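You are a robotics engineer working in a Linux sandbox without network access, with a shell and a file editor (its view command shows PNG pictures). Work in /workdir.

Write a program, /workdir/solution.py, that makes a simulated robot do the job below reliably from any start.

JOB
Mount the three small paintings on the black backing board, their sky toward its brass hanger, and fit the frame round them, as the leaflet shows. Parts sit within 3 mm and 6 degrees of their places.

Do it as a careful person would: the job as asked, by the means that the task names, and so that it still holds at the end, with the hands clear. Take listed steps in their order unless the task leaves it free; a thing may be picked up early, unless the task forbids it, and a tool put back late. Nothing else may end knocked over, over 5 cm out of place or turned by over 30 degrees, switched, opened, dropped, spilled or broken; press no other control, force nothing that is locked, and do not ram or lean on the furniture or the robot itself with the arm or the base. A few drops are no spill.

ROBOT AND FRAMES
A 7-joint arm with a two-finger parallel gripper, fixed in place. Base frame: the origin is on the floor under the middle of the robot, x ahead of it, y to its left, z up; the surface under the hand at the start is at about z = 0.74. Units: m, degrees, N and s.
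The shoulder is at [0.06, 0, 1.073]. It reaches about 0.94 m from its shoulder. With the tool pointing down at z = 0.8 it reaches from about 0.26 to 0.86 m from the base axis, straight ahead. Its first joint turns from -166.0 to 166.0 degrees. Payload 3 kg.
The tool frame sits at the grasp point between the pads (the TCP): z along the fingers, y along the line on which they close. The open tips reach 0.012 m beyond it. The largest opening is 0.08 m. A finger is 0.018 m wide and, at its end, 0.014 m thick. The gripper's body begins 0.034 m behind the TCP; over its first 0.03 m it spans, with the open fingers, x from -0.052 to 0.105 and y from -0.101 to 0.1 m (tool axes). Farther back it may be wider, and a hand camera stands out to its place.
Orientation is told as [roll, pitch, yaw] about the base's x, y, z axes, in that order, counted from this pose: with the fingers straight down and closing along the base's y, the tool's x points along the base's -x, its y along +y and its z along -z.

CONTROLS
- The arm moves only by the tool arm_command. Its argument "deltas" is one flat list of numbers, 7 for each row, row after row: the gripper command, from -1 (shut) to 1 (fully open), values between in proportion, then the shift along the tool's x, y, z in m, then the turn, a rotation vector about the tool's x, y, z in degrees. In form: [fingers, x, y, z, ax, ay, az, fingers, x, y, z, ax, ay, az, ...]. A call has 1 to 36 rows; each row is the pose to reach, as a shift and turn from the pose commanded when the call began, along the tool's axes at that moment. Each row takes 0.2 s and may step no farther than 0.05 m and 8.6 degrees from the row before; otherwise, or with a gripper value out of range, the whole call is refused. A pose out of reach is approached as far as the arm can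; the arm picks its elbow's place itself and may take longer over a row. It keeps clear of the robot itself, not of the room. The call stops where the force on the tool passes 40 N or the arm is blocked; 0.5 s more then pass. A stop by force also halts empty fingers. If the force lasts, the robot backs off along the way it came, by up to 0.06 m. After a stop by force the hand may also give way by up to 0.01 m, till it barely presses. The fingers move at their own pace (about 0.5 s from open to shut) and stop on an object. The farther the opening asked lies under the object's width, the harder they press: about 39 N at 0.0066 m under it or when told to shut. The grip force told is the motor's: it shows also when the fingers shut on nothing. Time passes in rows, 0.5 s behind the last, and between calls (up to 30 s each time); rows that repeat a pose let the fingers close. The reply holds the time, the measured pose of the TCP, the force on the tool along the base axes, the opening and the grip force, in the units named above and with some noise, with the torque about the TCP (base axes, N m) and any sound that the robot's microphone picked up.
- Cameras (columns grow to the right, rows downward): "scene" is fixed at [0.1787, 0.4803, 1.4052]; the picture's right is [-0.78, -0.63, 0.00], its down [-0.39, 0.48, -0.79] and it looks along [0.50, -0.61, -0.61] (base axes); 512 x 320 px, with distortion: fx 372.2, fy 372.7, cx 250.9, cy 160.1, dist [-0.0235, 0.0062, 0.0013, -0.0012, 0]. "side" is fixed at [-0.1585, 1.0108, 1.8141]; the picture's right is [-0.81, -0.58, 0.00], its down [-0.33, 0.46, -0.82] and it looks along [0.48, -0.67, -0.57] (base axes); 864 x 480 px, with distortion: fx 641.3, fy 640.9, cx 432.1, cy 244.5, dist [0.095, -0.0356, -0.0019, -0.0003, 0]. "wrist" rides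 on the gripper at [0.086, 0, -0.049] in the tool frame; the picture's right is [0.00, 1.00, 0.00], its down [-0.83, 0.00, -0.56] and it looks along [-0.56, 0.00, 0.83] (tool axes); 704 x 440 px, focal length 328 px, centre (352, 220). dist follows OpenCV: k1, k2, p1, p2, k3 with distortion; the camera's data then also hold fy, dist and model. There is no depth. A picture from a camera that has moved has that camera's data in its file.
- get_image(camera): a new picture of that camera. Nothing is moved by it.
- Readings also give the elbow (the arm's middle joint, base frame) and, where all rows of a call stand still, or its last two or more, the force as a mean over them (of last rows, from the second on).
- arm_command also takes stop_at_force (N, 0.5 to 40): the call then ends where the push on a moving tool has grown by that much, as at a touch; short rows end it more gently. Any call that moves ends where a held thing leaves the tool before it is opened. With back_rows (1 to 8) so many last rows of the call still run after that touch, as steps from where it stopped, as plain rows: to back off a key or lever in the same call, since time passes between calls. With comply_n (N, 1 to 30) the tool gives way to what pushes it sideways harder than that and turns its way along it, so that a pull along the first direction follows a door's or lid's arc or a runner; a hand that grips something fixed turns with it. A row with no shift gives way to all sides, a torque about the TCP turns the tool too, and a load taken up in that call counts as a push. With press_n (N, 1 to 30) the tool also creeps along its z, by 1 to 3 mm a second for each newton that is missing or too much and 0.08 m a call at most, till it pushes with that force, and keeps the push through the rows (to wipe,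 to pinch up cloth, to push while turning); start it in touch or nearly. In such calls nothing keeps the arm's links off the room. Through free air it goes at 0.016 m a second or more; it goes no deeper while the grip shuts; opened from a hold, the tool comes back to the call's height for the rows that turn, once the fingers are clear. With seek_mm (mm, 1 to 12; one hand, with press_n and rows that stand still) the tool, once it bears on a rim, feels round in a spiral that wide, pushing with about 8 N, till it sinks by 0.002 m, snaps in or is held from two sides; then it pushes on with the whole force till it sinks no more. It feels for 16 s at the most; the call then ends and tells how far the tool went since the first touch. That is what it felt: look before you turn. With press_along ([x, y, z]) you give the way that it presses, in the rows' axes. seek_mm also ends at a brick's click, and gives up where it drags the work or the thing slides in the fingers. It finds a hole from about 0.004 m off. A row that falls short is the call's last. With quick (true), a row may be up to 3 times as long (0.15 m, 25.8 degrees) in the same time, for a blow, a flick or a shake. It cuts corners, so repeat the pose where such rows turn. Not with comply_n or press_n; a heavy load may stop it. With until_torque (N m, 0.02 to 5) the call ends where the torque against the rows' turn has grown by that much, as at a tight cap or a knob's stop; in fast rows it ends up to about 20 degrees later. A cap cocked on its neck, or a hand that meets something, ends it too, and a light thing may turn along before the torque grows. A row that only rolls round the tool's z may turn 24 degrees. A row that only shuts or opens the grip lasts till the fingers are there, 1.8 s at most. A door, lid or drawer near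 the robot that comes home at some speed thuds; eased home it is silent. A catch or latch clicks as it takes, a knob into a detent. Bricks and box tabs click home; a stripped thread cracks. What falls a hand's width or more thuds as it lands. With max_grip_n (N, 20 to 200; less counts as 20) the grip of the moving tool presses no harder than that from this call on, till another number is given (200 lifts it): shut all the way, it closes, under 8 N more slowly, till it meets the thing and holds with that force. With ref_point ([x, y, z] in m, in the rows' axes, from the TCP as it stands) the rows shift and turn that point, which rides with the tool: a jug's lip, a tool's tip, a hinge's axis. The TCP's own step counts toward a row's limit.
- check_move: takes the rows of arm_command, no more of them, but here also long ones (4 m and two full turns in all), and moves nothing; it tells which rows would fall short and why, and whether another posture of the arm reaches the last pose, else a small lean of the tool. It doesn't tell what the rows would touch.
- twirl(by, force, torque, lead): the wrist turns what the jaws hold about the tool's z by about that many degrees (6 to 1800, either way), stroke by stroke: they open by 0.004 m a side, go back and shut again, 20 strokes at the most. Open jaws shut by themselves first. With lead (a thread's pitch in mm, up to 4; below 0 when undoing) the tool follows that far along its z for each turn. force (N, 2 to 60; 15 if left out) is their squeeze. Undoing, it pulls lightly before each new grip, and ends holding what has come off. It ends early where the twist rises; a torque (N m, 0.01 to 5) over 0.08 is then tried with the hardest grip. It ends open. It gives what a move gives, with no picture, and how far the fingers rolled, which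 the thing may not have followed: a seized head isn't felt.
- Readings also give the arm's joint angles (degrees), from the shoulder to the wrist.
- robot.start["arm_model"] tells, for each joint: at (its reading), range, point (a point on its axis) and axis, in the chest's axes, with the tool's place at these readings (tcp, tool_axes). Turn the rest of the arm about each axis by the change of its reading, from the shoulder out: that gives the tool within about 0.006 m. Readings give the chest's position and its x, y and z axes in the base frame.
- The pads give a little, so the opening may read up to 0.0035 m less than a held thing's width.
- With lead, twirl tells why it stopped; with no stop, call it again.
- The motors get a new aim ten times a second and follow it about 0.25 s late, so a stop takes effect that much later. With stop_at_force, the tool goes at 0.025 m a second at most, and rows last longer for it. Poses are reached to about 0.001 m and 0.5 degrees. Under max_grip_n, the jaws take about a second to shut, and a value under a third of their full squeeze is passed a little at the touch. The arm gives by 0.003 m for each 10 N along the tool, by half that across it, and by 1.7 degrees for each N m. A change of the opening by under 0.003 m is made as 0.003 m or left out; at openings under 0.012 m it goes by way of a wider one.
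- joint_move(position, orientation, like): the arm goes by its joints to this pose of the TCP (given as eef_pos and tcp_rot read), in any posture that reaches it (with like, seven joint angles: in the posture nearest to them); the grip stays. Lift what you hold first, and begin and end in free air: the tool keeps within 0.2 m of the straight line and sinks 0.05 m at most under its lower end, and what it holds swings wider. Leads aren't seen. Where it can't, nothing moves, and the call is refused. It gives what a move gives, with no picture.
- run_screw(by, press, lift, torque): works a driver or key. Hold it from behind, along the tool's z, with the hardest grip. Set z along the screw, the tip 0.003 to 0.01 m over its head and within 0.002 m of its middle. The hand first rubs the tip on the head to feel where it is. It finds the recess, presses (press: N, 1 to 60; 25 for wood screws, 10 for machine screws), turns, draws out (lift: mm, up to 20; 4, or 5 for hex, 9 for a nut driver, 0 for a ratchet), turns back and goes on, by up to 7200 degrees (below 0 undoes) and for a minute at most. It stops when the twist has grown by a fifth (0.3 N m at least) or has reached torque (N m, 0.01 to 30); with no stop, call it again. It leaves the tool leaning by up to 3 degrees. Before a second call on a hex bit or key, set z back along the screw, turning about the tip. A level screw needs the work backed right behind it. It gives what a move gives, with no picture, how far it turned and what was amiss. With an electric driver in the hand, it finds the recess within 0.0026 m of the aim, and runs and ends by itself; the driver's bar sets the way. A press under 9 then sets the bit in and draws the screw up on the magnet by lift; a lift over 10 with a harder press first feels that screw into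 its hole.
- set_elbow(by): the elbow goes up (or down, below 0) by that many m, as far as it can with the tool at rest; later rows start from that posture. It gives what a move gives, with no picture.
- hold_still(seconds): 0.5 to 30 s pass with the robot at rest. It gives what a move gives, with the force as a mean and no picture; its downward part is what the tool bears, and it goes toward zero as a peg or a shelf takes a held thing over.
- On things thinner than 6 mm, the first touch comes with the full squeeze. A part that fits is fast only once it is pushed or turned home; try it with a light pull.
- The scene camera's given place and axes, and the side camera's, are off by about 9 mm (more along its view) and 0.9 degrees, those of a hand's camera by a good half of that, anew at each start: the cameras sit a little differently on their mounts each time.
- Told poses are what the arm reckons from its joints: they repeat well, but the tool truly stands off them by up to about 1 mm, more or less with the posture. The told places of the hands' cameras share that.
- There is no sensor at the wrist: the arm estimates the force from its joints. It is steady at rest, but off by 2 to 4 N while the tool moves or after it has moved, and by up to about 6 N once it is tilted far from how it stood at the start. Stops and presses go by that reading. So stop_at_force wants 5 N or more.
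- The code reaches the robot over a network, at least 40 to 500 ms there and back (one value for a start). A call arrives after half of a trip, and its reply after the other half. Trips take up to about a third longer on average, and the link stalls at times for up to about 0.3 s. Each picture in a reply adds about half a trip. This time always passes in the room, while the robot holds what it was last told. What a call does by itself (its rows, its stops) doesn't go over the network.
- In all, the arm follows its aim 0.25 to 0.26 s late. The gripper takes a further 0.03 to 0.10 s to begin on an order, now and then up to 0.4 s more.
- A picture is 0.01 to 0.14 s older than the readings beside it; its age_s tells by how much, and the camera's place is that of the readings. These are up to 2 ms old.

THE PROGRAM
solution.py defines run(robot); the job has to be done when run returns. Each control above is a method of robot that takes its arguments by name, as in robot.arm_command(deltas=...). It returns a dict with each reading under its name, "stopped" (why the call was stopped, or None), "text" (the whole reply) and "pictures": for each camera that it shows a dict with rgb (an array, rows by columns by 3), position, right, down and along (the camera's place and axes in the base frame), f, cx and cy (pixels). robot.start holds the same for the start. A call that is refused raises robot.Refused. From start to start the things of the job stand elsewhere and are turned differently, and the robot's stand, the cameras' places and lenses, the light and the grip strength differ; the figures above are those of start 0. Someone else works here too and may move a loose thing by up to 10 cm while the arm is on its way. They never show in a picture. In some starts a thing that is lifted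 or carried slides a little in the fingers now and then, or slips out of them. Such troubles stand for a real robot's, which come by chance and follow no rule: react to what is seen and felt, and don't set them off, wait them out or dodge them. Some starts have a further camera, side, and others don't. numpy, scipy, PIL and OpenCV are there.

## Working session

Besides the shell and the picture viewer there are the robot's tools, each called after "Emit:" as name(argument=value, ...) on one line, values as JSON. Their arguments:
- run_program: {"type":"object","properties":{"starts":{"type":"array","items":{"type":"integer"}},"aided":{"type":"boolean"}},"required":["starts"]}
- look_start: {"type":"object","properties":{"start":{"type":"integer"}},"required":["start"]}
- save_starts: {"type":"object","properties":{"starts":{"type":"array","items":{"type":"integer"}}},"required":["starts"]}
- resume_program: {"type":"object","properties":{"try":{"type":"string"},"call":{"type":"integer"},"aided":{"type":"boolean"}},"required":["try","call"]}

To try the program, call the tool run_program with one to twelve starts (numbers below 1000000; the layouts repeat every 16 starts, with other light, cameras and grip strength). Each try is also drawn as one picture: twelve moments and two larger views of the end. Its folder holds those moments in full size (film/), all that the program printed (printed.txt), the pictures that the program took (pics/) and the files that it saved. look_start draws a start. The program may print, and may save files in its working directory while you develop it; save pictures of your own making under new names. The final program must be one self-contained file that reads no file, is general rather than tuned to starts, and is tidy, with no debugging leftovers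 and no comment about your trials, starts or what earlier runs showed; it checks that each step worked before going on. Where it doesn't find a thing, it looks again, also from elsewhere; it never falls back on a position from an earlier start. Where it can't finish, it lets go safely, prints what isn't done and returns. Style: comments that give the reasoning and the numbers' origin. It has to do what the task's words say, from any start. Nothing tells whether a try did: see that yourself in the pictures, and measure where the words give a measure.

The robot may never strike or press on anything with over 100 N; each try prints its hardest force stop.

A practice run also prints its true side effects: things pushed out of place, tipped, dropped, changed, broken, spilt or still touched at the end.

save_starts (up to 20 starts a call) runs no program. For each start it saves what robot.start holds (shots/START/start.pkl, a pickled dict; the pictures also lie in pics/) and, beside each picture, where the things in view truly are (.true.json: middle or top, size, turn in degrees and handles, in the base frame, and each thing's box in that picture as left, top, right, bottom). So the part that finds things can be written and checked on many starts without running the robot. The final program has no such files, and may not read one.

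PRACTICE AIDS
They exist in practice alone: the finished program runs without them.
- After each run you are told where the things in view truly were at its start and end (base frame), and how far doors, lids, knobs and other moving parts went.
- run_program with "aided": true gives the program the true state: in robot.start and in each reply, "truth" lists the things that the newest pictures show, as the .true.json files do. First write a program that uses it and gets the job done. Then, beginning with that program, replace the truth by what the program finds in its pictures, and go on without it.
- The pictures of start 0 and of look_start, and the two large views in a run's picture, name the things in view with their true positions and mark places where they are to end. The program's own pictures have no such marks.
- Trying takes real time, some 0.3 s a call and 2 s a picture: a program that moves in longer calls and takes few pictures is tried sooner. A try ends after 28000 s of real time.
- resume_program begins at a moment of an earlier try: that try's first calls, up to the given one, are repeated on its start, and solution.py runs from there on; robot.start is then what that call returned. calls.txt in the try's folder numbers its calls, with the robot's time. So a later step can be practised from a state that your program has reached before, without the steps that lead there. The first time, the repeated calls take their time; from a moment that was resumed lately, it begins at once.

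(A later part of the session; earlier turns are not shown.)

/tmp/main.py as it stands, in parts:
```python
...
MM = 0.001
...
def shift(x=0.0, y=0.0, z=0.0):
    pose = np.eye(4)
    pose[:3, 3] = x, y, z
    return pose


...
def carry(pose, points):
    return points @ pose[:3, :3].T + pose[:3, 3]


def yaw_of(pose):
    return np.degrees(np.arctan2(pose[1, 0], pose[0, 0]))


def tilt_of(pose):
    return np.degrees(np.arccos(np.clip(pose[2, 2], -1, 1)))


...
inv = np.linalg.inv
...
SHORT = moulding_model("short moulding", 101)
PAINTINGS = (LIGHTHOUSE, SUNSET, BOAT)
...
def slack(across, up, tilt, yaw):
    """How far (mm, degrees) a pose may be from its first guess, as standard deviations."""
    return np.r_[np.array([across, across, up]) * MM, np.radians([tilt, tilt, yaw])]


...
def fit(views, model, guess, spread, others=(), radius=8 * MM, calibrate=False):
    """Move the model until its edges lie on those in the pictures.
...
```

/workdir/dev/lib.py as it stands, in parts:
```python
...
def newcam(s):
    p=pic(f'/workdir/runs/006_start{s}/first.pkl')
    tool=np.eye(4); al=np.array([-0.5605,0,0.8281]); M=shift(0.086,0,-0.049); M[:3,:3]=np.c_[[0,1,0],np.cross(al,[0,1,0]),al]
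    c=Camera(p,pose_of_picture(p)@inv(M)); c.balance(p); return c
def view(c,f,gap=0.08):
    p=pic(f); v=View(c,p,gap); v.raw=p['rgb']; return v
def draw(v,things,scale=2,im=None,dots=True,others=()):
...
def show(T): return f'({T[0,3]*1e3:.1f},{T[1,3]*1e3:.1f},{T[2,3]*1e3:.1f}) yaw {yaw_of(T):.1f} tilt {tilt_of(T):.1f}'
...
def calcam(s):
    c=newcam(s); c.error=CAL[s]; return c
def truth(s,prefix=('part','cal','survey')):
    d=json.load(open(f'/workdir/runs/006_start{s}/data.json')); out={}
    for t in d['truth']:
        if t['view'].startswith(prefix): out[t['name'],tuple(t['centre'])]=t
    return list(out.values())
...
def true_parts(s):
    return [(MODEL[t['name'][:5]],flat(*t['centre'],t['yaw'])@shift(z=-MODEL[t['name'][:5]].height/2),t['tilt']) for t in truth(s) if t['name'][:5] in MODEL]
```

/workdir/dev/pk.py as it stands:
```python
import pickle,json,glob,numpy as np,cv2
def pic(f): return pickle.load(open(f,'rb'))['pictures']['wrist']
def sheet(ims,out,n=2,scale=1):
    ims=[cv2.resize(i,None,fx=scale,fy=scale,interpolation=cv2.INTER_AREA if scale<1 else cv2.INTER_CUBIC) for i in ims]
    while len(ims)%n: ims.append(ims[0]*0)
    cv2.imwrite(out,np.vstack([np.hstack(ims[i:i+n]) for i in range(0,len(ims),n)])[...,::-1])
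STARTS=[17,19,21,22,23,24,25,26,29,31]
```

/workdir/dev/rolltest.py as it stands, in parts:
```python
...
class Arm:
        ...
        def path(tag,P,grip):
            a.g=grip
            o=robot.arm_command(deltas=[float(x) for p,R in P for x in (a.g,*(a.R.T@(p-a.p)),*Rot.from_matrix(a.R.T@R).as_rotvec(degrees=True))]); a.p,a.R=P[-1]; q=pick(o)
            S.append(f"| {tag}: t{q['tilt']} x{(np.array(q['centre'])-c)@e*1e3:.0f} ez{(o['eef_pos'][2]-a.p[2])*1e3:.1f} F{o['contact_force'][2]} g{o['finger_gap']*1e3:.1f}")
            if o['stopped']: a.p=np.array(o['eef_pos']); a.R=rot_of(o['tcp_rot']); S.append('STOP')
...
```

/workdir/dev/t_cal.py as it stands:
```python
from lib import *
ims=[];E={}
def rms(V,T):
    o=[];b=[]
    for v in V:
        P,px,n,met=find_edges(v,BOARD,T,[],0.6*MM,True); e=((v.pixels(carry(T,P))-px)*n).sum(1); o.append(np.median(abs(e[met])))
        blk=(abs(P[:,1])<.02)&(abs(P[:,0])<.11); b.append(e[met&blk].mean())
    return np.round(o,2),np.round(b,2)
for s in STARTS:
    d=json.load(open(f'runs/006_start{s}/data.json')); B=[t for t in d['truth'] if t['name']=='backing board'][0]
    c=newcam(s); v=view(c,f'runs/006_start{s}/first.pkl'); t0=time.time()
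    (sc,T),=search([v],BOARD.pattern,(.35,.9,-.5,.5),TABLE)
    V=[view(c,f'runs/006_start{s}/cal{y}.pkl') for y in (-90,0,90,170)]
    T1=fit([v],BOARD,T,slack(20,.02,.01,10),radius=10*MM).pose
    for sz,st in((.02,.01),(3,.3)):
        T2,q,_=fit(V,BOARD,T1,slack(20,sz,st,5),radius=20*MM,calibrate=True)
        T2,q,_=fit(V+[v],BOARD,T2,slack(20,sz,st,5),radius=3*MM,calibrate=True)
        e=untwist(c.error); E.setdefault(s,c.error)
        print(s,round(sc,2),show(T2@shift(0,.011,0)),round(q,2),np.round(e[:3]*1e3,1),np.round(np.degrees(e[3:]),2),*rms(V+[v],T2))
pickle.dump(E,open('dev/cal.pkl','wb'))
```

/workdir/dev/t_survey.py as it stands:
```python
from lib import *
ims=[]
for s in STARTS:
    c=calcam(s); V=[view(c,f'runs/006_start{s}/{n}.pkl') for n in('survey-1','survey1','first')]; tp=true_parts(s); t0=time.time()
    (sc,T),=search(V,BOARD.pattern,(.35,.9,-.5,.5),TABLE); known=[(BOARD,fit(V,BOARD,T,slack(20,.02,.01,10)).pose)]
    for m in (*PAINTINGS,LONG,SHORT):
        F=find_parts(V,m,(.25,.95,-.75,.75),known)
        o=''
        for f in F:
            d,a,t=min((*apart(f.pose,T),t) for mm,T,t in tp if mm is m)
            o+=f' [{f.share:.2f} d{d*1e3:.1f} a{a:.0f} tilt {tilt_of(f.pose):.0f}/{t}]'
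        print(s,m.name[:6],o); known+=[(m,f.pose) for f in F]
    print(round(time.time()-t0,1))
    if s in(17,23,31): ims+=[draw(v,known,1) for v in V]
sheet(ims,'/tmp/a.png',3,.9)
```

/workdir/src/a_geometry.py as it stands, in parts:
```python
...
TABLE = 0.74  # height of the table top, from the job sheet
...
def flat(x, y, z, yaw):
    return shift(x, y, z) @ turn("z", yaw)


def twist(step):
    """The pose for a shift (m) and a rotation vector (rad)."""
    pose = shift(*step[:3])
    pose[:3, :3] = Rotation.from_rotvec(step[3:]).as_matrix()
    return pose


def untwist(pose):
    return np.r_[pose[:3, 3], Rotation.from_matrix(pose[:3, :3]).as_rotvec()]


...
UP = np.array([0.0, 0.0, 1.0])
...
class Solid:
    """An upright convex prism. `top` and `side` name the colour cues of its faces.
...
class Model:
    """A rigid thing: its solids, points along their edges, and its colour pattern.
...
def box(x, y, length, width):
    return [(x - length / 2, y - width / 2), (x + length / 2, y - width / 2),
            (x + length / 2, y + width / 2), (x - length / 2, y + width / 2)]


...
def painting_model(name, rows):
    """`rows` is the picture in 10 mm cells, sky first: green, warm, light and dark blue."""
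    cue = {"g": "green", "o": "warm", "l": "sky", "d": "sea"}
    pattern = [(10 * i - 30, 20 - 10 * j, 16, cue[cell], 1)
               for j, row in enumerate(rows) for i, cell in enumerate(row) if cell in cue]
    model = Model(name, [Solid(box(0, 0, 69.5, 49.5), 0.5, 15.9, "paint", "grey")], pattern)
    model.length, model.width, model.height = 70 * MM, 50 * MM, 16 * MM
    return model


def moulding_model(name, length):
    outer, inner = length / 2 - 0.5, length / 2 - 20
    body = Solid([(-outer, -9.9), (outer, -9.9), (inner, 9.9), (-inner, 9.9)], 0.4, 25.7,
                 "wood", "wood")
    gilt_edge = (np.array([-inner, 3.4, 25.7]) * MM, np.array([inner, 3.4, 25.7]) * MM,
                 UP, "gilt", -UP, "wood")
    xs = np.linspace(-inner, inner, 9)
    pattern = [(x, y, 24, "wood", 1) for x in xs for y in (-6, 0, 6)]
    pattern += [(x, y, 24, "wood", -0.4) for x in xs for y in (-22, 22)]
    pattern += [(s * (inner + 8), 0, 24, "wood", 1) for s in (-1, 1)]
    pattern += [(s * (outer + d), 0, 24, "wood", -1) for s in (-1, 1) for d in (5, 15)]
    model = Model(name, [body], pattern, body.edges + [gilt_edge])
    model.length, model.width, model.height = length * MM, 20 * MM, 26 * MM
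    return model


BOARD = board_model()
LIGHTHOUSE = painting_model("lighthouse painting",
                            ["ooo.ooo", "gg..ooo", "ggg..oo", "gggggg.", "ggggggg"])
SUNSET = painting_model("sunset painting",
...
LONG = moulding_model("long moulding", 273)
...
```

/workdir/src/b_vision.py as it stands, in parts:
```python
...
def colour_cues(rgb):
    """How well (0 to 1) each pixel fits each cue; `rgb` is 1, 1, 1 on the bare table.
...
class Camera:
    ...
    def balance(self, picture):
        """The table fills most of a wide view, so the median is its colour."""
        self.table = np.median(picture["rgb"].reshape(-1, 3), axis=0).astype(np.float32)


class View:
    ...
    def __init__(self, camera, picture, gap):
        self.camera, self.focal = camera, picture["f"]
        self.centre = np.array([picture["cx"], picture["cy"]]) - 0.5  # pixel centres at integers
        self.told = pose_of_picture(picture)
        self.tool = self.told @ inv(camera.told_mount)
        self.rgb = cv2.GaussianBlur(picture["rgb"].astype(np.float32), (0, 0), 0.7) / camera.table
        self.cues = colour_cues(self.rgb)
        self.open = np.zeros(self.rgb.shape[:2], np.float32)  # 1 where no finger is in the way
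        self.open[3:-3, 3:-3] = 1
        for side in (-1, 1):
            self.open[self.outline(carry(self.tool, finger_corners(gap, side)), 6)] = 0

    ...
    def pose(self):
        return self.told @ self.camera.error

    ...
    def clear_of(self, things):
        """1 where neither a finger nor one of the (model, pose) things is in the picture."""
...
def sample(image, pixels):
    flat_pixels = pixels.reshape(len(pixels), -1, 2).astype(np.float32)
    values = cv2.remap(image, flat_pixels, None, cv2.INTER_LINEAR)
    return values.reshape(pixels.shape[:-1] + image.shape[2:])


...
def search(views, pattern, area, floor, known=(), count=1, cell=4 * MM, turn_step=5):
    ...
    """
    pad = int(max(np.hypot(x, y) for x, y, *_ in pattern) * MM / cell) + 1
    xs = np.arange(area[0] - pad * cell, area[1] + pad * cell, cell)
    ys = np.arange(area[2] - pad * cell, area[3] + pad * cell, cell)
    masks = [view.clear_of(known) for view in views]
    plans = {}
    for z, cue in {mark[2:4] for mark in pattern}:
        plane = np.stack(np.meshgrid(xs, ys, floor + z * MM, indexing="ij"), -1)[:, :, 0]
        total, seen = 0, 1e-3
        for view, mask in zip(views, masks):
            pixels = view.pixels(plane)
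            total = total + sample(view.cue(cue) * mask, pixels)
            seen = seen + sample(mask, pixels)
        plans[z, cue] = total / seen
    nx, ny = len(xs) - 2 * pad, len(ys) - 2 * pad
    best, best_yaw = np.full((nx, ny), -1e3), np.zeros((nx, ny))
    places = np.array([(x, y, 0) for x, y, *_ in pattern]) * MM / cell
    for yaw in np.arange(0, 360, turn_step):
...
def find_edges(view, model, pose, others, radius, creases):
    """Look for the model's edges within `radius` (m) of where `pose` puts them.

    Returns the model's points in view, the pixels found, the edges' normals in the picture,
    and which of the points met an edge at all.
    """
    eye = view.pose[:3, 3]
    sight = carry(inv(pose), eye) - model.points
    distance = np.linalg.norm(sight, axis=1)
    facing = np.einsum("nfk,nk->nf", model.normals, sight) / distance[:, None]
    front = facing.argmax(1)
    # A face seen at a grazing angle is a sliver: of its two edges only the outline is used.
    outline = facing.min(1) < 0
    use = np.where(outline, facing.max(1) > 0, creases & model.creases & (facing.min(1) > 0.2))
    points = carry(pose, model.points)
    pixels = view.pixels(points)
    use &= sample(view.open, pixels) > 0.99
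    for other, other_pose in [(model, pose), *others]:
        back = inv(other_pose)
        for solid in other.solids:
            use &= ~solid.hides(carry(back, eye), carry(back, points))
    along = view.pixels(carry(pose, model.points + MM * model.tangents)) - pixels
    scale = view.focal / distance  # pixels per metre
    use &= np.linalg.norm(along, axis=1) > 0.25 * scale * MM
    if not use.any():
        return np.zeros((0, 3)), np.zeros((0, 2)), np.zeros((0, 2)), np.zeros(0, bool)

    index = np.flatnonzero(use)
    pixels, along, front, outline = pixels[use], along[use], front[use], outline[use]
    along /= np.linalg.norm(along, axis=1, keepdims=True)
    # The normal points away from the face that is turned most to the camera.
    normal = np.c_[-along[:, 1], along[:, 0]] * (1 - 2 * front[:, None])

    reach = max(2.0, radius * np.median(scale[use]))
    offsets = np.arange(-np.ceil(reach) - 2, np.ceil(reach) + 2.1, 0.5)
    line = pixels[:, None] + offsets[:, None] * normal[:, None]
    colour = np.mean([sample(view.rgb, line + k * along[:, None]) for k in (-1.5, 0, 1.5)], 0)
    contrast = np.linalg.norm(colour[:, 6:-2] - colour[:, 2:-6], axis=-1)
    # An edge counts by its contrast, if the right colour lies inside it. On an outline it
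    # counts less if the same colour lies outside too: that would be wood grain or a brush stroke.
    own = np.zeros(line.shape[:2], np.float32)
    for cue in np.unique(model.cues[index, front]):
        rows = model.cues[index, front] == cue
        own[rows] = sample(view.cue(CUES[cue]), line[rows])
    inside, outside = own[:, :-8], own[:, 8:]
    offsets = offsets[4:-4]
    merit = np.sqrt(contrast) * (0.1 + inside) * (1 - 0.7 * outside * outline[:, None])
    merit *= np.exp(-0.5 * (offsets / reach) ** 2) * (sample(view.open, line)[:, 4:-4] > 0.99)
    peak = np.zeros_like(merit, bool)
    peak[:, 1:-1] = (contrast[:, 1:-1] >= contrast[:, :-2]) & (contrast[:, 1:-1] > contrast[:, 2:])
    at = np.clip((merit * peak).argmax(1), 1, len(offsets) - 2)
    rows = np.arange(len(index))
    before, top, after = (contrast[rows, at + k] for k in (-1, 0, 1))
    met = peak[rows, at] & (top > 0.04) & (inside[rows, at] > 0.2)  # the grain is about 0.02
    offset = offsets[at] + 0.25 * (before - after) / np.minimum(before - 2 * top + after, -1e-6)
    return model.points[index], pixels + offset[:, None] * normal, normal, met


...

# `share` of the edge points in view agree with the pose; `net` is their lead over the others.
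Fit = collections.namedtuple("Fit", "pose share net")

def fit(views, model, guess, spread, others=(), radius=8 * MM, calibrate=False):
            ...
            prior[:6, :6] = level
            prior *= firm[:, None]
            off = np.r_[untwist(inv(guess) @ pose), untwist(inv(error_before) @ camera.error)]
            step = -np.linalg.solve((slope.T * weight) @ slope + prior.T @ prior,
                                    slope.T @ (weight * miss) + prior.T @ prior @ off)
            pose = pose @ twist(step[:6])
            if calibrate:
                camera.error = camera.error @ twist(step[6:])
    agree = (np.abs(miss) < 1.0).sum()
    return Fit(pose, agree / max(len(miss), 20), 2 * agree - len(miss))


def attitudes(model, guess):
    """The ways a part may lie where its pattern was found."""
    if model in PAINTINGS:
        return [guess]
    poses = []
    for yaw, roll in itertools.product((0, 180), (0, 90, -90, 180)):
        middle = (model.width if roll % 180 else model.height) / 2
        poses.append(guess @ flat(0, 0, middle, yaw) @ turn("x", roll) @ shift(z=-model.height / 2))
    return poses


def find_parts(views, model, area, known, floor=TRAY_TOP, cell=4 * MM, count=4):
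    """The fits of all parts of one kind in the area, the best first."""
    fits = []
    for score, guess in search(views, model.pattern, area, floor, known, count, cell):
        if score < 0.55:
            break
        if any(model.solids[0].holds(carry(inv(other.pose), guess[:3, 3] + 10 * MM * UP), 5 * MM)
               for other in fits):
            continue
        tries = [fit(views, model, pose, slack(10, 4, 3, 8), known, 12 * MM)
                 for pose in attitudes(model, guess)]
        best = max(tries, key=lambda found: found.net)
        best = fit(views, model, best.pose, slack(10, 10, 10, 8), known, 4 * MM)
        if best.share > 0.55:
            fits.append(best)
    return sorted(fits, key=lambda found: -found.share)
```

View /tmp/a.png

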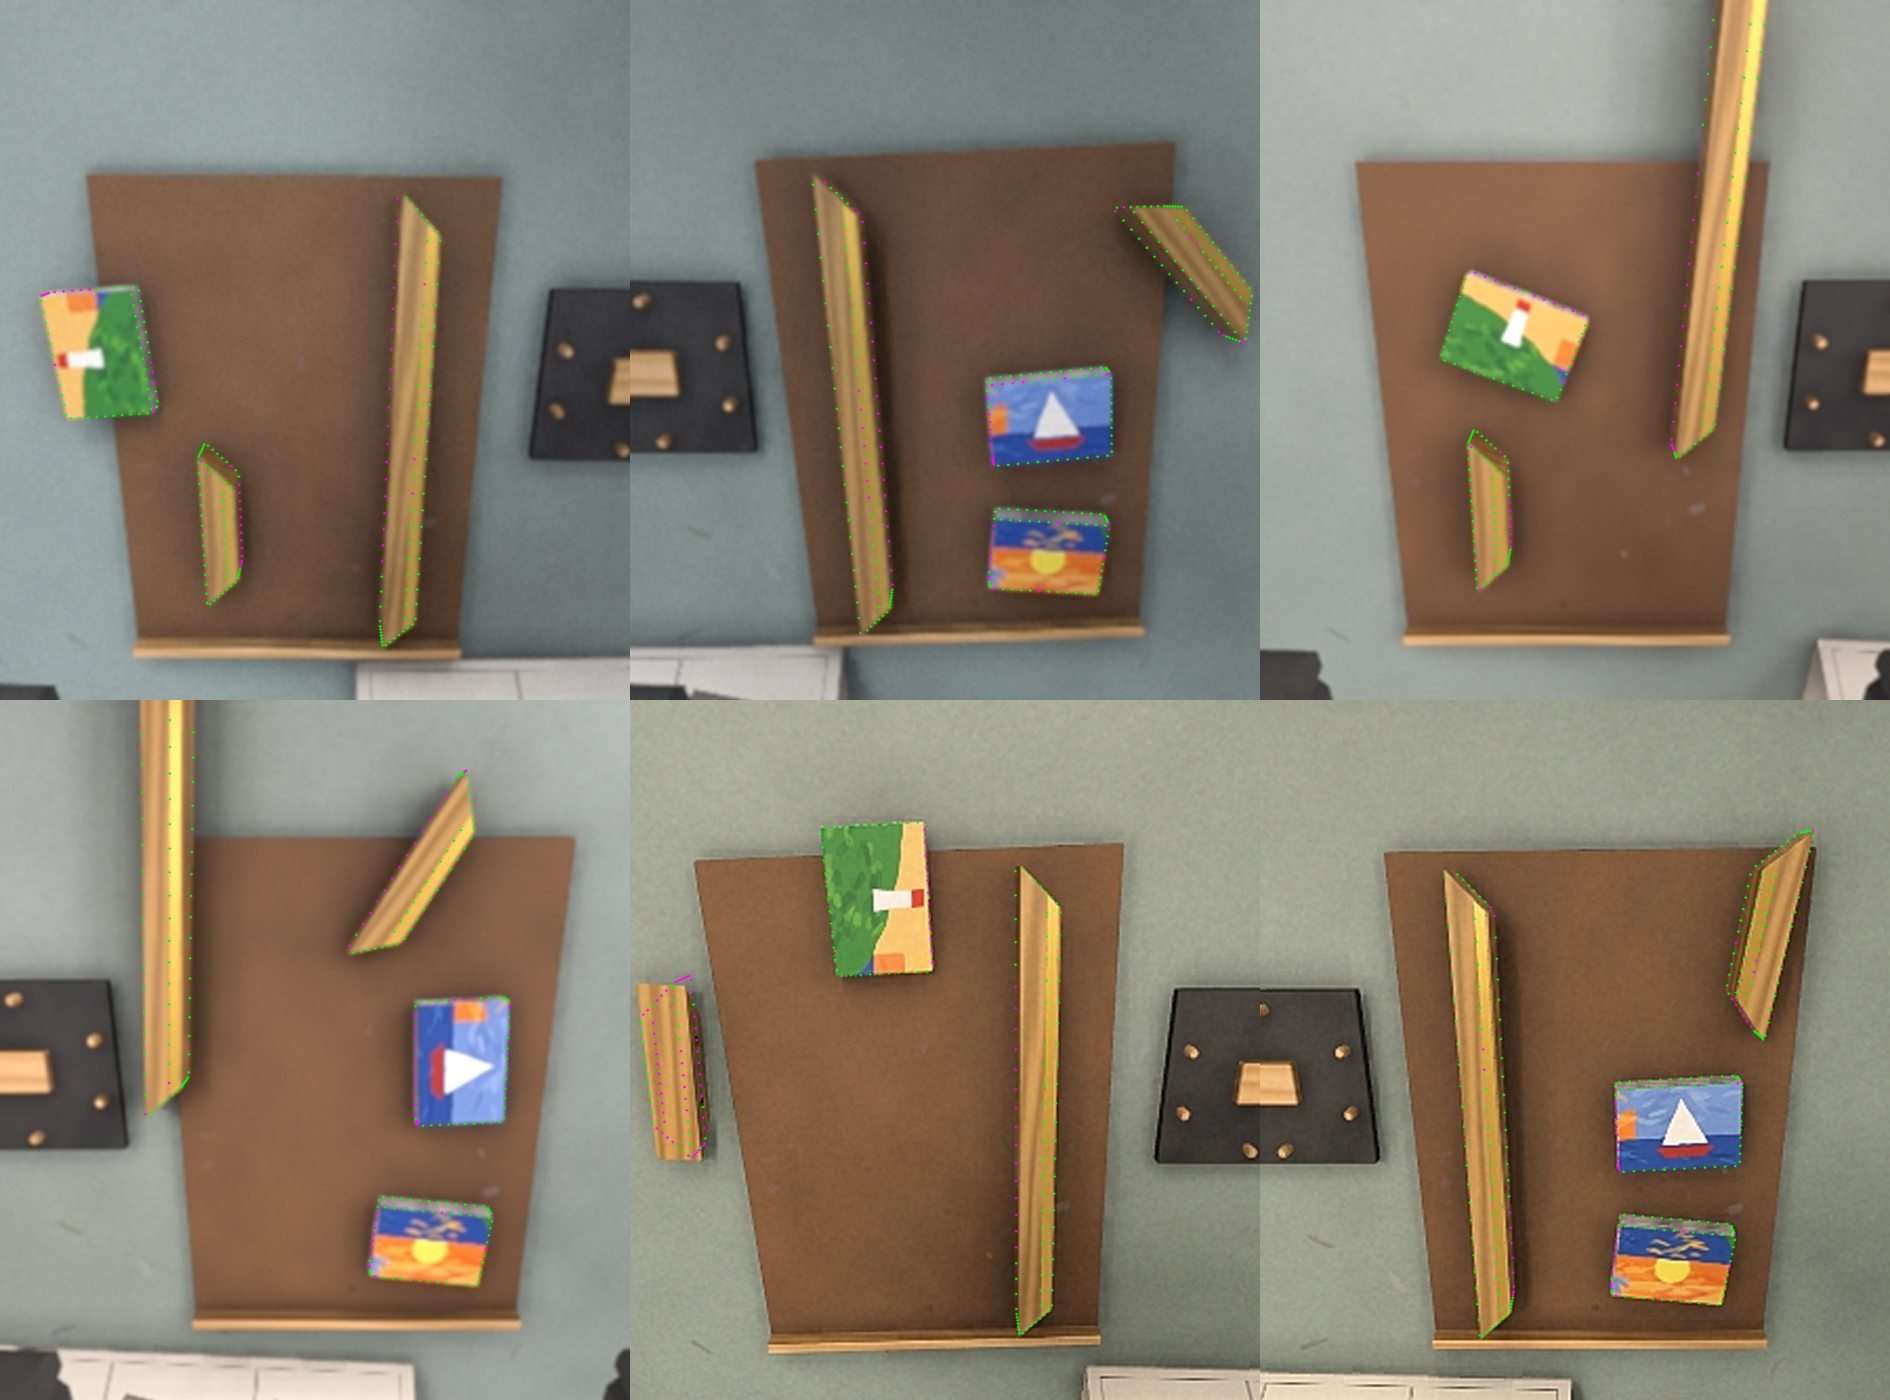

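```bash
cd /workdir; python - <<'E'
s=open('src/b_vision.py').read()
a=s.index("    facing = np.einsum("); b=s.index("    points = carry(pose, model.points)")
s=s[:a]+'''    scale = view.focal / distance  # pixels per metre
    # How wide (pixels) the faces beside each edge look, taking them as 18 mm deep. A face under
    # 4 pixels is a sliver in shade, and the edge that shows is that of its wide neighbour.
    widths = np.einsum("nfk,nk->nf", model.normals, sight) * (18 * MM * scale / distance)[:, None]
    sliver = 4 if model.creases else 0
    front = widths.argmax(1)
    outline = (widths.min(1) < sliver) | (model.cues[:, 0] != model.cues[:, 1])
    use = (widths.max(1) > sliver) & (outline | (creases and model.creases))
'''+s[b:]
s=s.replace('''    scale = view.focal / distance  # pixels per metre
    use &= np.linalg''','''    use &= np.linalg''')
s=s.replace('''    Returns the model's points in view,''','''    Creases between faces of one colour are easily mistaken; they are used only if `creases`.
    Returns the model's points in view,''')
open('src/b_vision.py','w').write(s)
E
sed -i "s/for n in('survey-1','survey1','first')/for n in('survey-1','survey1')/" dev/t_survey.py; python dev/t_survey.py | paste - - - - - -
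cat > dev/t_close.py <<'E'
from lib import *
ims=[]
for s in STARTS:
    c=calcam(s); tp=true_parts(s); o=f'{s} '
    for i in range(7):
        v=view(c,f'runs/006_start{s}/part{i}.pkl')
        m,T,t=min(tp,key=lambda q:np.linalg.norm(q[1][:2,3]-v.tool[:2,3])+.3*abs(np.sin(np.radians(yaw_of(q[1])-yaw_of(v.tool)))))
        known=[(mm,TT) for mm,TT,_ in tp if TT is not T and mm is not m and mm is not SHORT]
        x,y=T[:2,3]; F=find_parts([v],m,(x-.1,x+.1,y-.1,y+.1),known)
        if not F: o+=f' | {m.name[:5]} NONE'; ims.append(v.raw); continue
        f=F[0]; up=shift(z=m.height/2); e=(inv(T@up)@f.pose@up)
        o+=f' | {m.name[:5]} {f.share:.2f} {e[0,3]*1e3:.1f},{e[1,3]*1e3:.1f},{e[2,3]*1e3:.1f} y{yaw_of(e):.0f} t{tilt_of(f.pose):.0f}/{t}'
        if f.share<.8 or np.linalg.norm(e[:3,3])>.004: ims.append(draw(v,[(m,f.pose)],1))
    print(o)
sheet(ims[:12],'/tmp/a.png',3,.9)
E
python dev/t_close.py
```

```text
17 lighth  [0.95 d1.6 a2 tilt 2/0]	17 sunset  [0.88 d4.1 a2 tilt 1/0]	17 sailin  [0.95 d2.5 a1 tilt 1/0]	17 long m  [0.96 d0.7 a1 tilt 1/0] [0.96 d0.3 a1 tilt 1/0]	17 short   [0.98 d3.0 a4 tilt 4/6] [0.93 d0.9 a2 tilt 2/0]	2.4
19 lighth  [1.00 d4.0 a8 tilt 8/0]	19 sunset  [0.91 d6.3 a3 tilt 3/0]	19 sailin  [0.97 d3.5 a2 tilt 1/0]	19 long m  [0.98 d1.8 a3 tilt 3/0] [0.91 d3.5 a2 tilt 2/0]	19 short   [1.00 d1.7 a2 tilt 2/0] [0.99 d1.6 a0 tilt 0/0]	2.1
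21 lighth  [0.91 d11.6 a6 tilt 6/0]	21 sunset  [0.91 d6.5 a2 tilt 2/0]	21 sailin  [0.93 d5.4 a6 tilt 6/0]	21 long m  [0.92 d1.1 a5 tilt 5/0] [0.89 d2.0 a1 tilt 1/0]	21 short   [1.00 d2.5 a1 tilt 1/0] [0.94 d1.5 a1 tilt 1/0]	2.0
22 lighth  [0.97 d3.2 a8 tilt 8/7]	22 sunset  [0.91 d6.2 a2 tilt 2/0]	22 sailin  [0.84 d7.1 a0 tilt 0/0]	22 long m  [0.88 d1.5 a1 tilt 1/0] [0.74 d7.6 a3 tilt 3/0]	22 short   [0.99 d1.1 a1 tilt 1/0] [0.96 d0.7 a1 tilt 1/0]	2.2
23 lighth  [0.81 d3.6 a4 tilt 4/0]	23 sunset  [0.83 d8.0 a2 tilt 2/0]	23 sailin  [0.84 d6.7 a1 tilt 1/0]	23 long m  [0.91 d5.6 a5 tilt 5/0] [0.74 d10.6 a6 tilt 6/0]	23 short   [0.97 d1.6 a2 tilt 2/0] [0.94 d3.6 a5 tilt 5/9]	2.3
24 lighth  [0.95 d5.8 a4 tilt 4/0]	24 sunset  [0.92 d5.0 a3 tilt 2/0]	24 sailin  [0.97 d1.9 a1 tilt 1/0]	24 long m  [0.93 d5.0 a2 tilt 2/0] [0.90 d2.0 a2 tilt 2/0]	24 short   [0.98 d2.7 a7 tilt 7/9] [0.92 d1.3 a2 tilt 2/0]	2.3
25 lighth  [0.91 d5.6 a3 tilt 3/0]	25 sunset  [0.86 d8.6 a3 tilt 3/0]	25 sailin  [0.92 d4.6 a1 tilt 1/0]	25 long m  [0.90 d1.5 a1 tilt 1/0] [0.84 d1.6 a2 tilt 2/0]	25 short   [1.00 d9.3 a2 tilt 2/0] [0.82 d1.9 a2 tilt 2/0]	2.0
26 lighth  [0.95 d8.0 a8 tilt 8/0]	26 sunset  [0.82 d6.7 a2 tilt 2/0]	26 sailin  [0.86 d12.5 a7 tilt 7/0]	26 long m  [1.00 d3.1 a5 tilt 5/0] [0.96 d5.3 a2 tilt 2/0]	26 short   [0.98 d5.1 a1 tilt 1/0] [0.92 d3.5 a3 tilt 3/0]	1.9
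29 lighth  [0.95 d4.0 a4 tilt 4/0]	29 sunset  [0.88 d5.1 a2 tilt 2/0]	29 sailin  [0.95 d2.3 a1 tilt 0/0]	29 long m  [0.97 d3.7 a4 tilt 4/2] [0.85 d3.5 a1 tilt 1/0]	29 short   [1.00 d2.4 a0 tilt 0/0] [0.94 d2.4 a0 tilt 0/0]	1.9
31 lighth  [0.98 d1.2 a3 tilt 3/0]	31 sunset  [0.95 d5.1 a2 tilt 2/0]	31 sailin  [0.94 d2.0 a1 tilt 0/0]	31 long m  [0.94 d5.9 a7 tilt 7/0] [0.90 d5.5 a4 tilt 4/0]	31 short   [0.94 d23.0 a91 tilt 91/90] [0.71 d13.1 a6 tilt 6/0]	1.9
17  | short 0.96 -0.8,-0.5,0.4 y-0 t1/0 | light 0.98 0.6,-0.1,0.4 y-0 t0/0 | long  0.76 34.5,-0.3,1.8 y0 t1/0 | long  0.86 0.3,-0.1,1.4 y1 t2/0 | short 0.98 0.1,-0.9,-0.5 y0 t6/6 | sunse 0.92 0.9,-0.4,0.3 y0 t0/0 | saili 0.97 0.6,0.2,0.4 y1 t0/0
19  | light 0.98 -1.2,0.3,0.7 y0 t0/0 | short 0.88 -0.9,-0.2,-0.2 y0 t0/0 | long  0.92 3.6,-0.5,2.0 y-0 t1/0 | long  0.68 47.5,-0.7,2.2 y-0 t2/0 | short 0.97 0.6,-0.1,0.4 y-0 t0/0 | sunse 0.94 1.2,-0.7,0.7 y-0 t1/0 | saili 0.98 -0.5,0.1,0.8 y0 t1/0
21  | long  0.85 5.3,-1.0,1.0 y0 t0/0 | light 0.97 -1.3,-0.1,0.9 y-1 t0/0 | long  0.89 3.8,-1.0,3.0 y-0 t0/0 | long  0.88 2.4,-1.4,3.2 y0 t3/0 | saili 0.97 -0.0,1.0,1.2 y-0 t1/0 | sunse 0.89 1.5,0.2,1.2 y0 t0/0 | short 0.94 0.5,1.5,0.4 y0 t0/0
22  | light 0.92 -0.4,0.1,0.6 y-1 t7/7 | short 0.86 0.9,1.3,1.3 y0 t0/0 | long  0.89 5.7,-0.2,3.2 y-0 t2/0 | long  0.88 2.2,0.0,3.2 y-0 t2/0 | sunse 0.94 -0.4,0.7,1.1 y-0 t0/0 | saili 0.98 0.3,-0.6,1.7 y-0 t1/0 | short 0.97 1.2,0.2,0.5 y-0 t1/0
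23  | light 0.98 0.2,0.1,1.1 y0 t1/0 | short 0.91 -0.5,-0.7,1.7 y180 t179/0 | long  0.89 3.0,0.1,3.3 y-0 t3/0 | long  0.86 3.7,-0.4,3.4 y-1 t0/0 | saili 0.98 -1.1,-0.5,1.4 y-1 t0/0 | sunse 0.89 1.7,-0.0,1.8 y-1 t1/0 | short 0.92 -0.1,-1.4,1.0 y-0 t10/9
24  | light 0.98 -1.2,0.1,0.2 y0 t1/0 | long  0.94 -1.1,-0.0,0.5 y0 t0/0 | long  0.72 41.9,0.1,1.4 y0 t1/0 | long  0.90 4.2,0.1,2.2 y0 t2/0 | short 0.81 3.9,0.7,0.1 y-1 t4/9 | sunse 0.94 0.8,-0.6,0.5 y0 t1/0 | saili 0.97 0.6,0.3,0.4 y0 t0/0
25  | light 0.98 -0.2,-0.1,0.8 y-0 t0/0 | short 0.96 0.4,-0.1,1.4 y0 t1/0 | long  0.73 41.6,-0.1,2.4 y-0 t1/0 | long  0.90 -0.7,-0.3,3.1 y-0 t1/0 | sunse 0.91 0.2,0.4,0.9 y-0 t0/0 | saili 0.98 -0.8,-0.7,1.1 y-0 t1/0 | short 0.94 -0.7,-0.6,1.1 y-0 t1/0
26  | short 0.92 -4.3,1.1,2.5 y-0 t6/0 | light 0.97 -0.0,-0.3,1.3 y-0 t0/0 | long  1.00 -4.0,0.5,3.0 y0 t0/0 | long  0.93 -4.9,0.7,2.9 y0 t1/0 | short 0.97 -1.3,0.5,0.8 y0 t2/0 | sunse 0.89 0.3,-0.2,2.0 y-1 t1/0 | saili 0.97 -0.4,0.7,1.5 y0 t0/0
29  | short 0.95 -1.9,1.0,0.7 y-0 t3/0 | light 1.00 0.8,-1.1,-0.1 y-0 t0/0 | long  0.89 3.0,0.8,1.8 y-0 t2/0 | long  0.95 2.0,-1.3,0.8 y-1 t3/2 | saili 0.92 1.6,-0.1,0.2 y-1 t0/0 | short 0.93 -1.2,-0.6,0.2 y-0 t0/0 | sunse 0.94 0.0,-0.6,0.1 y-1 t1/0
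31  | short 1.00 -0.5,-1.5,1.0 y-180 t90/90 | light 0.98 0.7,1.1,-0.3 y-0 t0/0 | long  0.73 43.8,1.2,1.2 y0 t1/0 | long  0.87 10.2,1.6,1.2 y1 t3/0 | saili 0.98 0.9,-0.4,0.3 y1 t0/0 | sunse 0.92 -0.4,0.0,0.3 y1 t0/0 | short 0.97 0.5,-0.4,0.0 y1 t0/0
```

```bash
cd /workdir; cat > /tmp/t.py <<'E'
import sys; sys.path.insert(0,'/workdir/dev')
from lib import *
for gamma in (1,1.5,2.2):
  R={}
  for s in STARTS:
    c=calcam(s); tp=true_parts(s); o={}
    for i in range(7):
        v=view(c,f'runs/006_start{s}/part{i}.pkl')
        v.rgb=cv2.GaussianBlur((v.raw.astype(np.float32)/c.table)**gamma,(0,0),.7)
        m,T,t=min(tp,key=lambda q:np.linalg.norm(q[1][:2,3]-v.tool[:2,3])+.3*abs(np.sin(np.radians(yaw_of(q[1])-yaw_of(v.tool)))))
        if t>0: continue
        f=fit([v],m,T,slack(10,10,.1,8),[(mm,TT) for mm,TT,_ in tp if TT is not T],4*MM)
        o.setdefault(m.name[:2] if m not in PAINTINGS else 'p',[]).append(round(float(f.pose[2,3]-T[2,3])*1e3,1))
    print(gamma,s,{k:o[k] for k in sorted(o)})
E
python /tmp/t.py
```

```text
1 17 {'lo': [1.7, 1.4], 'p': [0.4, 0.2, 0.4], 'sh': [-0.0]}
1 19 {'lo': [1.6, 1.8], 'p': [0.6, 0.5, 0.5], 'sh': [0.2, 0.3]}
1 21 {'lo': [1.2, 2.7, 3.0], 'p': [0.9, 1.0, 1.2], 'sh': [0.3]}
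1 22 {'lo': [3.0, 3.2], 'p': [1.0, 1.5], 'sh': [1.2, 0.4]}
1 23 {'lo': [3.2, 3.4], 'p': [0.9, 1.3, 1.6], 'sh': [0.9]}
1 24 {'lo': [0.2, 1.6, 2.0], 'p': [0.1, 0.3, 0.4]}
1 25 {'lo': [2.2, 3.1], 'p': [0.7, 0.8, 0.8], 'sh': [0.8, 0.7]}
1 26 {'lo': [3.0, 3.1], 'p': [1.1, 1.9, 1.3], 'sh': [0.2, 0.7]}
1 29 {'lo': [1.5], 'p': [-0.2, 0.1, -0.3], 'sh': [0.1, 0.0]}
1 31 {'lo': [1.0, 1.3], 'p': [-0.3, 0.4, 0.3], 'sh': [0.0]}
1.5 17 {'lo': [1.7, 1.5], 'p': [0.3, 0.2, 0.2], 'sh': [-0.1]}
1.5 19 {'lo': [1.6, 1.8], 'p': [0.6, 0.5, 0.4], 'sh': [0.2, 0.3]}
1.5 21 {'lo': [1.1, 2.4, 2.6], 'p': [0.7, 0.8, 1.0], 'sh': [0.3]}
1.5 22 {'lo': [2.7, 2.9], 'p': [0.9, 1.2], 'sh': [1.2, 0.3]}
1.5 23 {'lo': [2.2, 2.7], 'p': [0.6, 0.9, 1.2], 'sh': [0.6]}
1.5 24 {'lo': [0.2, 1.7, 2.2], 'p': [0.1, 0.2, 0.3]}
1.5 25 {'lo': [1.8, 2.5], 'p': [0.6, 0.6, 0.6], 'sh': [0.7, 0.4]}
1.5 26 {'lo': [2.2, 2.5], 'p': [0.9, 1.7, 0.9], 'sh': [-0.1, 0.2]}
1.5 29 {'lo': [1.6], 'p': [-0.2, -0.1, -0.5], 'sh': [0.0, -0.1]}
1.5 31 {'lo': [1.2, 1.5], 'p': [-0.3, 0.2, 0.3], 'sh': [-0.0]}
2.2 17 {'lo': [1.5, 1.3], 'p': [0.2, 0.0, -0.1], 'sh': [-0.2]}
2.2 19 {'lo': [1.5, 1.7], 'p': [0.4, 0.5, 0.1], 'sh': [0.1, 0.2]}
2.2 21 {'lo': [0.5, 1.6, 2.0], 'p': [0.4, 0.5, 0.7], 'sh': [0.0]}
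2.2 22 {'lo': [2.2, 2.4], 'p': [0.8, 0.9], 'sh': [1.0, 0.1]}
2.2 23 {'lo': [1.0, 1.2], 'p': [0.2, 0.3, 0.8], 'sh': [0.1]}
2.2 24 {'lo': [0.2, 1.6, 2.2], 'p': [0.0, 0.2, 0.2]}
2.2 25 {'lo': [0.9, 1.7], 'p': [0.4, 0.4, 0.1], 'sh': [0.3, 0.1]}
2.2 26 {'lo': [1.1, 1.1], 'p': [0.5, 1.2, 0.3], 'sh': [-0.5, -0.4]}
2.2 29 {'lo': [1.6], 'p': [-0.3, -0.3, -0.7], 'sh': [-0.1, -0.2]}
2.2 31 {'lo': [1.2, 1.4], 'p': [-0.5, -0.0, 0.3], 'sh': [-0.2]}
```

```bash
cd /workdir; python - <<'E'
s=open('src/b_vision.py').read()
s=s.replace('''        self.rgb = cv2.GaussianBlur(picture["rgb"].astype(np.float32), (0, 0), 0.7) / camera.table
        self.cues = colour_cues(self.rgb)
        self.open = np.zeros(self.rgb.shape[:2], np.float32)''','''        rgb = picture["rgb"].astype(np.float32) / camera.table
        self.cues = colour_cues(cv2.GaussianBlur(rgb, (0, 0), 0.7))
        # Edges are measured with the gamma undone, else the lens's blur widens bright things.
        self.light = cv2.GaussianBlur(rgb ** 2.2, (0, 0), 0.7)
        self.open = np.zeros(rgb.shape[:2], np.float32)''')
s=s.replace("sample(view.rgb, line + k","sample(view.light, line + k")
s=s.replace('''    contrast = np.linalg.norm(colour[:, 6:-2] - colour[:, 2:-6], axis=-1)
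''','''    rise = np.linalg.norm(colour[:, 6:-2] - colour[:, 2:-6], axis=-1)
    contrast = rise / (2.2 * np.sqrt(colour[:, 4:-4].max(-1) + 0.01))  # as the eye would rate it
''')
s=s.replace("(contrast[:, 1:-1] >= contrast[:, :-2]) & (contrast[:, 1:-1] > contrast[:, 2:])","(rise[:, 1:-1] >= rise[:, :-2]) & (rise[:, 1:-1] > rise[:, 2:])")
s=s.replace('''(contrast[rows, at + k] for k in (-1, 0, 1))
    met = peak[rows, at] & (top > 0.04) & (inside[rows, at] > 0.2)  # the grain is about 0.02''','''(rise[rows, at + k] for k in (-1, 0, 1))
    met = peak[rows, at] & (contrast[rows, at] > 0.04) & (inside[rows, at] > 0.2)  # grain: 0.02''')
s=s.replace("        total, seen = 0, 1e-3\n","        total, seen = 0.5e-3, 1e-3  # what no picture shows counts as a half\n")
a=s.index("def attitudes"); 
s=s[:a]+'''def likeness(views, model, pose, known=()):
    """How well (0 to 1) the colours on a part's faces are those of its markings."""
    points, normals, cues, wanted = map(np.array, zip(*model.markings))
    right, seen = np.zeros(len(points)), np.zeros(len(points))
    for view in views:
        sight = carry(inv(pose), view.pose[:3, 3]) - points
        facing = (sight * normals).sum(1) > 0.2 * np.linalg.norm(sight, axis=1)
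        pixels = view.pixels(carry(pose, points))
        shown = facing * sample(view.clear_of(known), pixels)
        for cue in set(cues):
            right += (cues == cue) * shown * (1 - np.abs(sample(view.cue(cue), pixels) - wanted))
        seen += shown
    # The few marks that want a colour weigh as much as the many that forbid it.
    return np.mean([right[group].sum() / seen[group].sum()
                    for group in (wanted, ~wanted) if seen[group].sum() > 2] or [0])


'''+s[a:]
s=s.replace('''        best = max(tries, key=lambda found: found.net)
        best = fit(views, model, best.pose, slack(10, 10, 10, 8), known, 4 * MM)
        if best.share > 0.55:''','''        best = max(tries, key=lambda f: f.share + 0.5 * likeness(views, model, f.pose, known))
        best = fit(views, model, best.pose, slack(10, 10, 10, 8), known, 4 * MM)
        if best.share > 0.6 and likeness(views, model, best.pose, known) > 0.7:''')
s=s.replace('''    agree = (np.abs(miss) < 1.0).sum()
    return Fit(pose, agree / max(len(miss), 20), 2 * agree - len(miss))
''','''    return Fit(pose, (np.abs(miss) < 1.0).sum() / max(len(miss), 20))
''')
s=s.replace('''# `share` of the edge points in view agree with the pose; `net` is their lead over the others.
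Fit = collections.namedtuple("Fit", "pose share net")''','''Fit = collections.namedtuple("Fit", "pose share")  # share: of edge points within a pixel''')
open('src/b_vision.py','w').write(s)
s=open('src/a_geometry.py').read()
s=s.replace('''    model.length, model.width, model.height = 70 * MM, 50 * MM, 16 * MM
''','''    model.length, model.width, model.height = 70 * MM, 50 * MM, 16 * MM
    model.markings = [(np.array(mark[:3]) * MM, UP, mark[3], True) for mark in pattern]
''')
s=s.replace('''    model.length, model.width, model.height = length * MM, 20 * MM, 26 * MM
''','''    model.length, model.width, model.height = length * MM, 20 * MM, 26 * MM
    # Gilt on one strip and nowhere else tells the top from the three other long faces.
    strips = [(y, z, (0, 0, up)) for y in (-6.3, 6.3) for z, up in ((26, 1), (0, -1))]
    strips += [(10 * side, z, (0, side, 0)) for side in (-1, 1) for z in (5, 21)]
    model.markings = [(np.array([x, y, z]) * MM, normal, "gilt", (y, z) == (6.3, 26))
                      for x in xs for y, z, normal in strips]
''')
open('src/a_geometry.py','w').write(s)
E
sed -i 's/T2,q,_=/T2,q=/' dev/t_cal.py
cat > dev/t_dims.py <<'E'
from lib import *
from scipy.optimize import least_squares
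def dims(name,make,x0,sets,names):
    # sets: list of (views, pose); joint refit of sizes
    x=np.array(x0,float)
    for it in range(3):
        m=make(*x); rows=[];r=[]; n=len(x); N=len(sets)
        D=[(make(*(x+.01*np.eye(n)[k])).points-m.points)/.01 for k in range(n)]
        for k,(V,T,sp) in enumerate(sets):
            T=fit(V,m,T,sp,(),2*MM).pose
            for v in V:
                P,px,nn,met=find_edges(v,m,T,(),.6*MM,True)
                if not len(P): continue
                idx=np.array([np.argmin(np.linalg.norm(m.points-p,axis=1)) for p in P]); f=lambda Q,T=T:((v.pixels(carry(T,Q)).astype(float)-px)*nn).sum(1)
                e=f(P); J=np.zeros((len(P),n+6*N))
                for j in range(n): J[:,j]=f(P+D[j][idx])-e
                for j in range(6): J[:,n+6*k+j]=f(P,T@twist(np.eye(6)[j]*(1e-3 if j<3 else 1e-2)))-e
                w=np.sqrt(met/(1+(e/.4)**2)); rows.append(J*w[:,None]); r.append(e*w)
            pr=np.zeros((6,n+6*N)); pr[:,n+6*k:n+6*k+6]=np.diag(np.r_[[1e-3]*3,[1e-2]*3]/sp); rows.append(pr); r.append(np.zeros(6))
        J=np.vstack(rows); H=J.T@J+np.eye(J.shape[1])*1e-3; x-=np.linalg.solve(H,J.T@np.concatenate(r))[:n]
    print(name,' '.join(f'{a}={b:.2f}({c:.2f})' for a,b,c in zip(names.split(),x,np.sqrt(np.diag(np.linalg.inv(H)))*.4)))
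def mb(L,W,T,bl,bw,bz,p):
    return Model('b',[Solid(box(0,0,L,W),.2,T,'black','black')]+[Solid(box(k*p,0,bl,bw),8.5,bz,'wood',None) for k in(-1,0,1)],[],creases=False)
def mp(L,W,z0): return Model('p',[Solid(box(0,0,L,W),z0,16,'paint','grey')],[])
def mm(o,i,w,z0,g):
    b=Solid([(-o,-w/2),(o,-w/2),(i,w/2),(-i,w/2)],z0,26,'wood','wood'); return Model('m',[b],[],b.edges+[(np.array([-28,g,26])*MM,np.array([28,g,26])*MM,UP,'gilt',-UP,'wood')])
if __name__=='__main__':
    c=newcam(17); c.balance(pic('runs/003_start0/b0.pkl')); print(c.table)
    V=[view(c,f'runs/003_start0/b{i}.pkl') for i in range(10)]
    T=fit(V,BOARD,flat(.6,-.13,.74,-90),slack(20,.02,.01,5),radius=15*MM,calibrate=True); print(show(T.pose),T.share,untwist(c.error)); pickle.dump(c.error,open('dev/cal0.pkl','wb'))
    dims('board',mb,[273.7,101.8,8.5,44.1,24.1,15.1,76.2],[(V,T.pose,slack(5,.02,.01,5))],'L W T bl bw bz p')
    V=[view(c,f'runs/003_start0/s{i}.pkl') for i in range(7)]
    f=fit(V,SHORT,flat(.517,.168,.746,121),slack(5,5,1,5)); print(show(f.pose),f.share)
    dims('short',mm,[50,30.5,19.8,.4,3.4],[(V,f.pose,slack(5,5,1,5))],'o i w z0 g')
    SB,SP,SS=[],[],[]
    for s in STARTS:
        c=calcam(s); tp=true_parts(s); VV=[view(c,f'runs/006_start{s}/{n}.pkl') for n in [f'part{i}' for i in range(7)]+[f'cal{y}' for y in(0,90,170)]]
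        B=[t for t in truth(s) if t['name']=='backing board'][0]
        SB.append((VV[7:],fit(VV[7:],BOARD,flat(*B['centre'][:2],TABLE,B['yaw'])@shift(y=-.011),slack(5,.02,.01,5)).pose,slack(5,.02,.01,5)))
        for m,T,t in tp:
            W=[v for v in VV if np.linalg.norm(v.pose[:3,3]-T[:3,3])<.24]
            if t==0 and W and m is not LONG:
                f=fit(W,m,T,slack(5,.1,.1,5),(),3*MM)
                if f.share>.75: (SP if m in PAINTINGS else SS).append((W,f.pose,slack(5,.1,.1,5)))
    dims('board',mb,[273.7,101.8,8.5,44.1,24.1,15.1,76.2],SB,'L W T bl bw bz p')
    dims('paint',mp,[69.5,49.5,.5],SP,'L W z0')
    dims('short',mm,[50,30.5,19.8,.4,3.4],SS,'o i w z0 g')
E
python dev/t_cal.py | cut -c1-110| awk 'NR%2==0'; python dev/t_dims.py
```

```text
17 1.0 (600.8,-144.7,740.5) yaw -89.7 tilt 0.3 0.97 [-2.8  1.7 -5.6] [ 0.31  0.19 -0.5 ] [0.29 0.21 0.15 0.22 
19 1.0 (709.5,-80.2,741.0) yaw -90.1 tilt 0.3 0.97 [-7.9  1.8  5.9] [-0.11  0.04  0.01] [0.19 0.27 0.25 0.29 0
21 1.0 (710.0,-181.0,741.7) yaw -90.1 tilt 0.3 0.97 [-4.4  1.9  0.2] [-0.02  0.15  0.47] [0.22 0.14 0.15 0.24 
22 1.0 (660.5,-129.8,743.1) yaw -90.1 tilt 0.4 0.98 [ 1.4 -1.   1.8] [-0.16  0.24  0.23] [0.24 0.19 0.25 0.29 
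23 1.0 (610.6,169.9,740.7) yaw -90.1 tilt 0.4 0.97 [-4.1  1.3  1.8] [-0.2  -0.19 -0.21] [0.23 0.23 0.19 0.32 0
24 1.0 (709.3,-179.9,741.1) yaw -89.8 tilt 0.2 0.96 [ 0.6 -5.7  0.1] [ 0.06  0.5  -0.49] [0.19 0.23 0.21 0.15 
25 1.0 (600.0,-31.4,740.7) yaw 86.9 tilt 0.3 0.97 [-0.3 -1.   7. ] [-0.06  0.27 -0.07] [0.2  0.18 0.15 0.25 0.
26 1.0 (610.3,171.2,740.8) yaw -90.1 tilt 0.3 0.96 [-2.2  4.8 -2.6] [-0.25 -0.23  0.04] [0.18 0.18 0.26 0.32 0
29 1.0 (600.5,158.6,740.7) yaw -92.7 tilt 0.2 0.98 [-2.9 -1.2  6.5] [-0.46  0.13  0.43] [0.14 0.2  0.22 0.2  0
31 1.0 (610.4,-78.4,741.0) yaw -89.7 tilt 0.3 0.96 [ 2.  -6.1  7.5] [-0.4 -0.4 -0.3] [0.17 0.19 0.13 0.18 0.11
[132. 133. 123.]
(598.6,-130.7,740.0) yaw -90.0 tilt 0.0 0.9340519974635384 [ 0.00059067  0.00052501 -0.00025429  0.00596507  0.00011894 -0.00801555]
board L=274.01(0.05) W=101.88(0.04) T=8.40(0.04) bl=43.82(0.03) bw=23.70(0.03) bz=15.17(0.03) p=76.12(0.02)
(516.8,167.2,745.8) yaw 121.3 tilt 0.0 0.8725099601593626Traceback (most recent call last):
  File "/workdir/dev/t_dims.py", line 34, in <module>
    dims('short',mm,[50,30.5,19.8,.4,3.4],[(V,f.pose,slack(5,5,1,5))],'o i w z0 g')
    ~~~~^^^^^^^^^^^^^^^^^^^^^^^^^^^^^^^^^^^^^^^^^^^^^^^^^^^^^^^^^^^^^^^^^^^^^^^^^^^
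  File "/workdir/dev/t_dims.py", line 8, in dims
    D=[(make(*(x+.01*np.eye(n)[k])).points-m.points)/.01 for k in range(n)]
        ~~~~~~~~~~~~~~~~~~~~~~~~~~~~~~~~~~^~~~~~~~~
ValueError: operands could not be broadcast together with shapes (119,3) (117,3) 
```

```bash
cd /workdir; sed -i 's/(make(\*(x+.01\*np.eye(n)\[k\])).points-m.points)\/.01/(make(*(x+1e-6*np.eye(n)[k])).points-m.points)\/1e-6/' dev/t_dims.py; python dev/t_dims.py
```

```text
[132. 133. 123.]
(598.6,-130.7,740.0) yaw -90.0 tilt 0.0 0.9340519974635384 [ 0.00059067  0.00052501 -0.00025429  0.00596507  0.00011894 -0.00801555]
board L=274.01(0.05) W=101.88(0.04) T=8.40(0.04) bl=43.82(0.03) bw=23.70(0.03) bz=15.17(0.03) p=76.12(0.02)
(516.8,167.2,745.8) yaw 121.3 tilt 0.0 0.8725099601593626
short o=50.00(0.04) i=30.50(0.06) w=19.74(0.03) z0=0.48(0.08) g=3.38(0.03)
board L=274.25(0.05) W=102.07(0.02) T=8.27(0.04) bl=43.68(0.02) bw=23.64(0.02) bz=15.25(0.02) p=76.08(0.01)
paint L=69.52(0.02) W=49.58(0.01) z0=0.45(0.03)
short o=50.04(0.03) i=30.28(0.04) w=19.76(0.02) z0=0.69(0.06) g=3.41(0.02)
```

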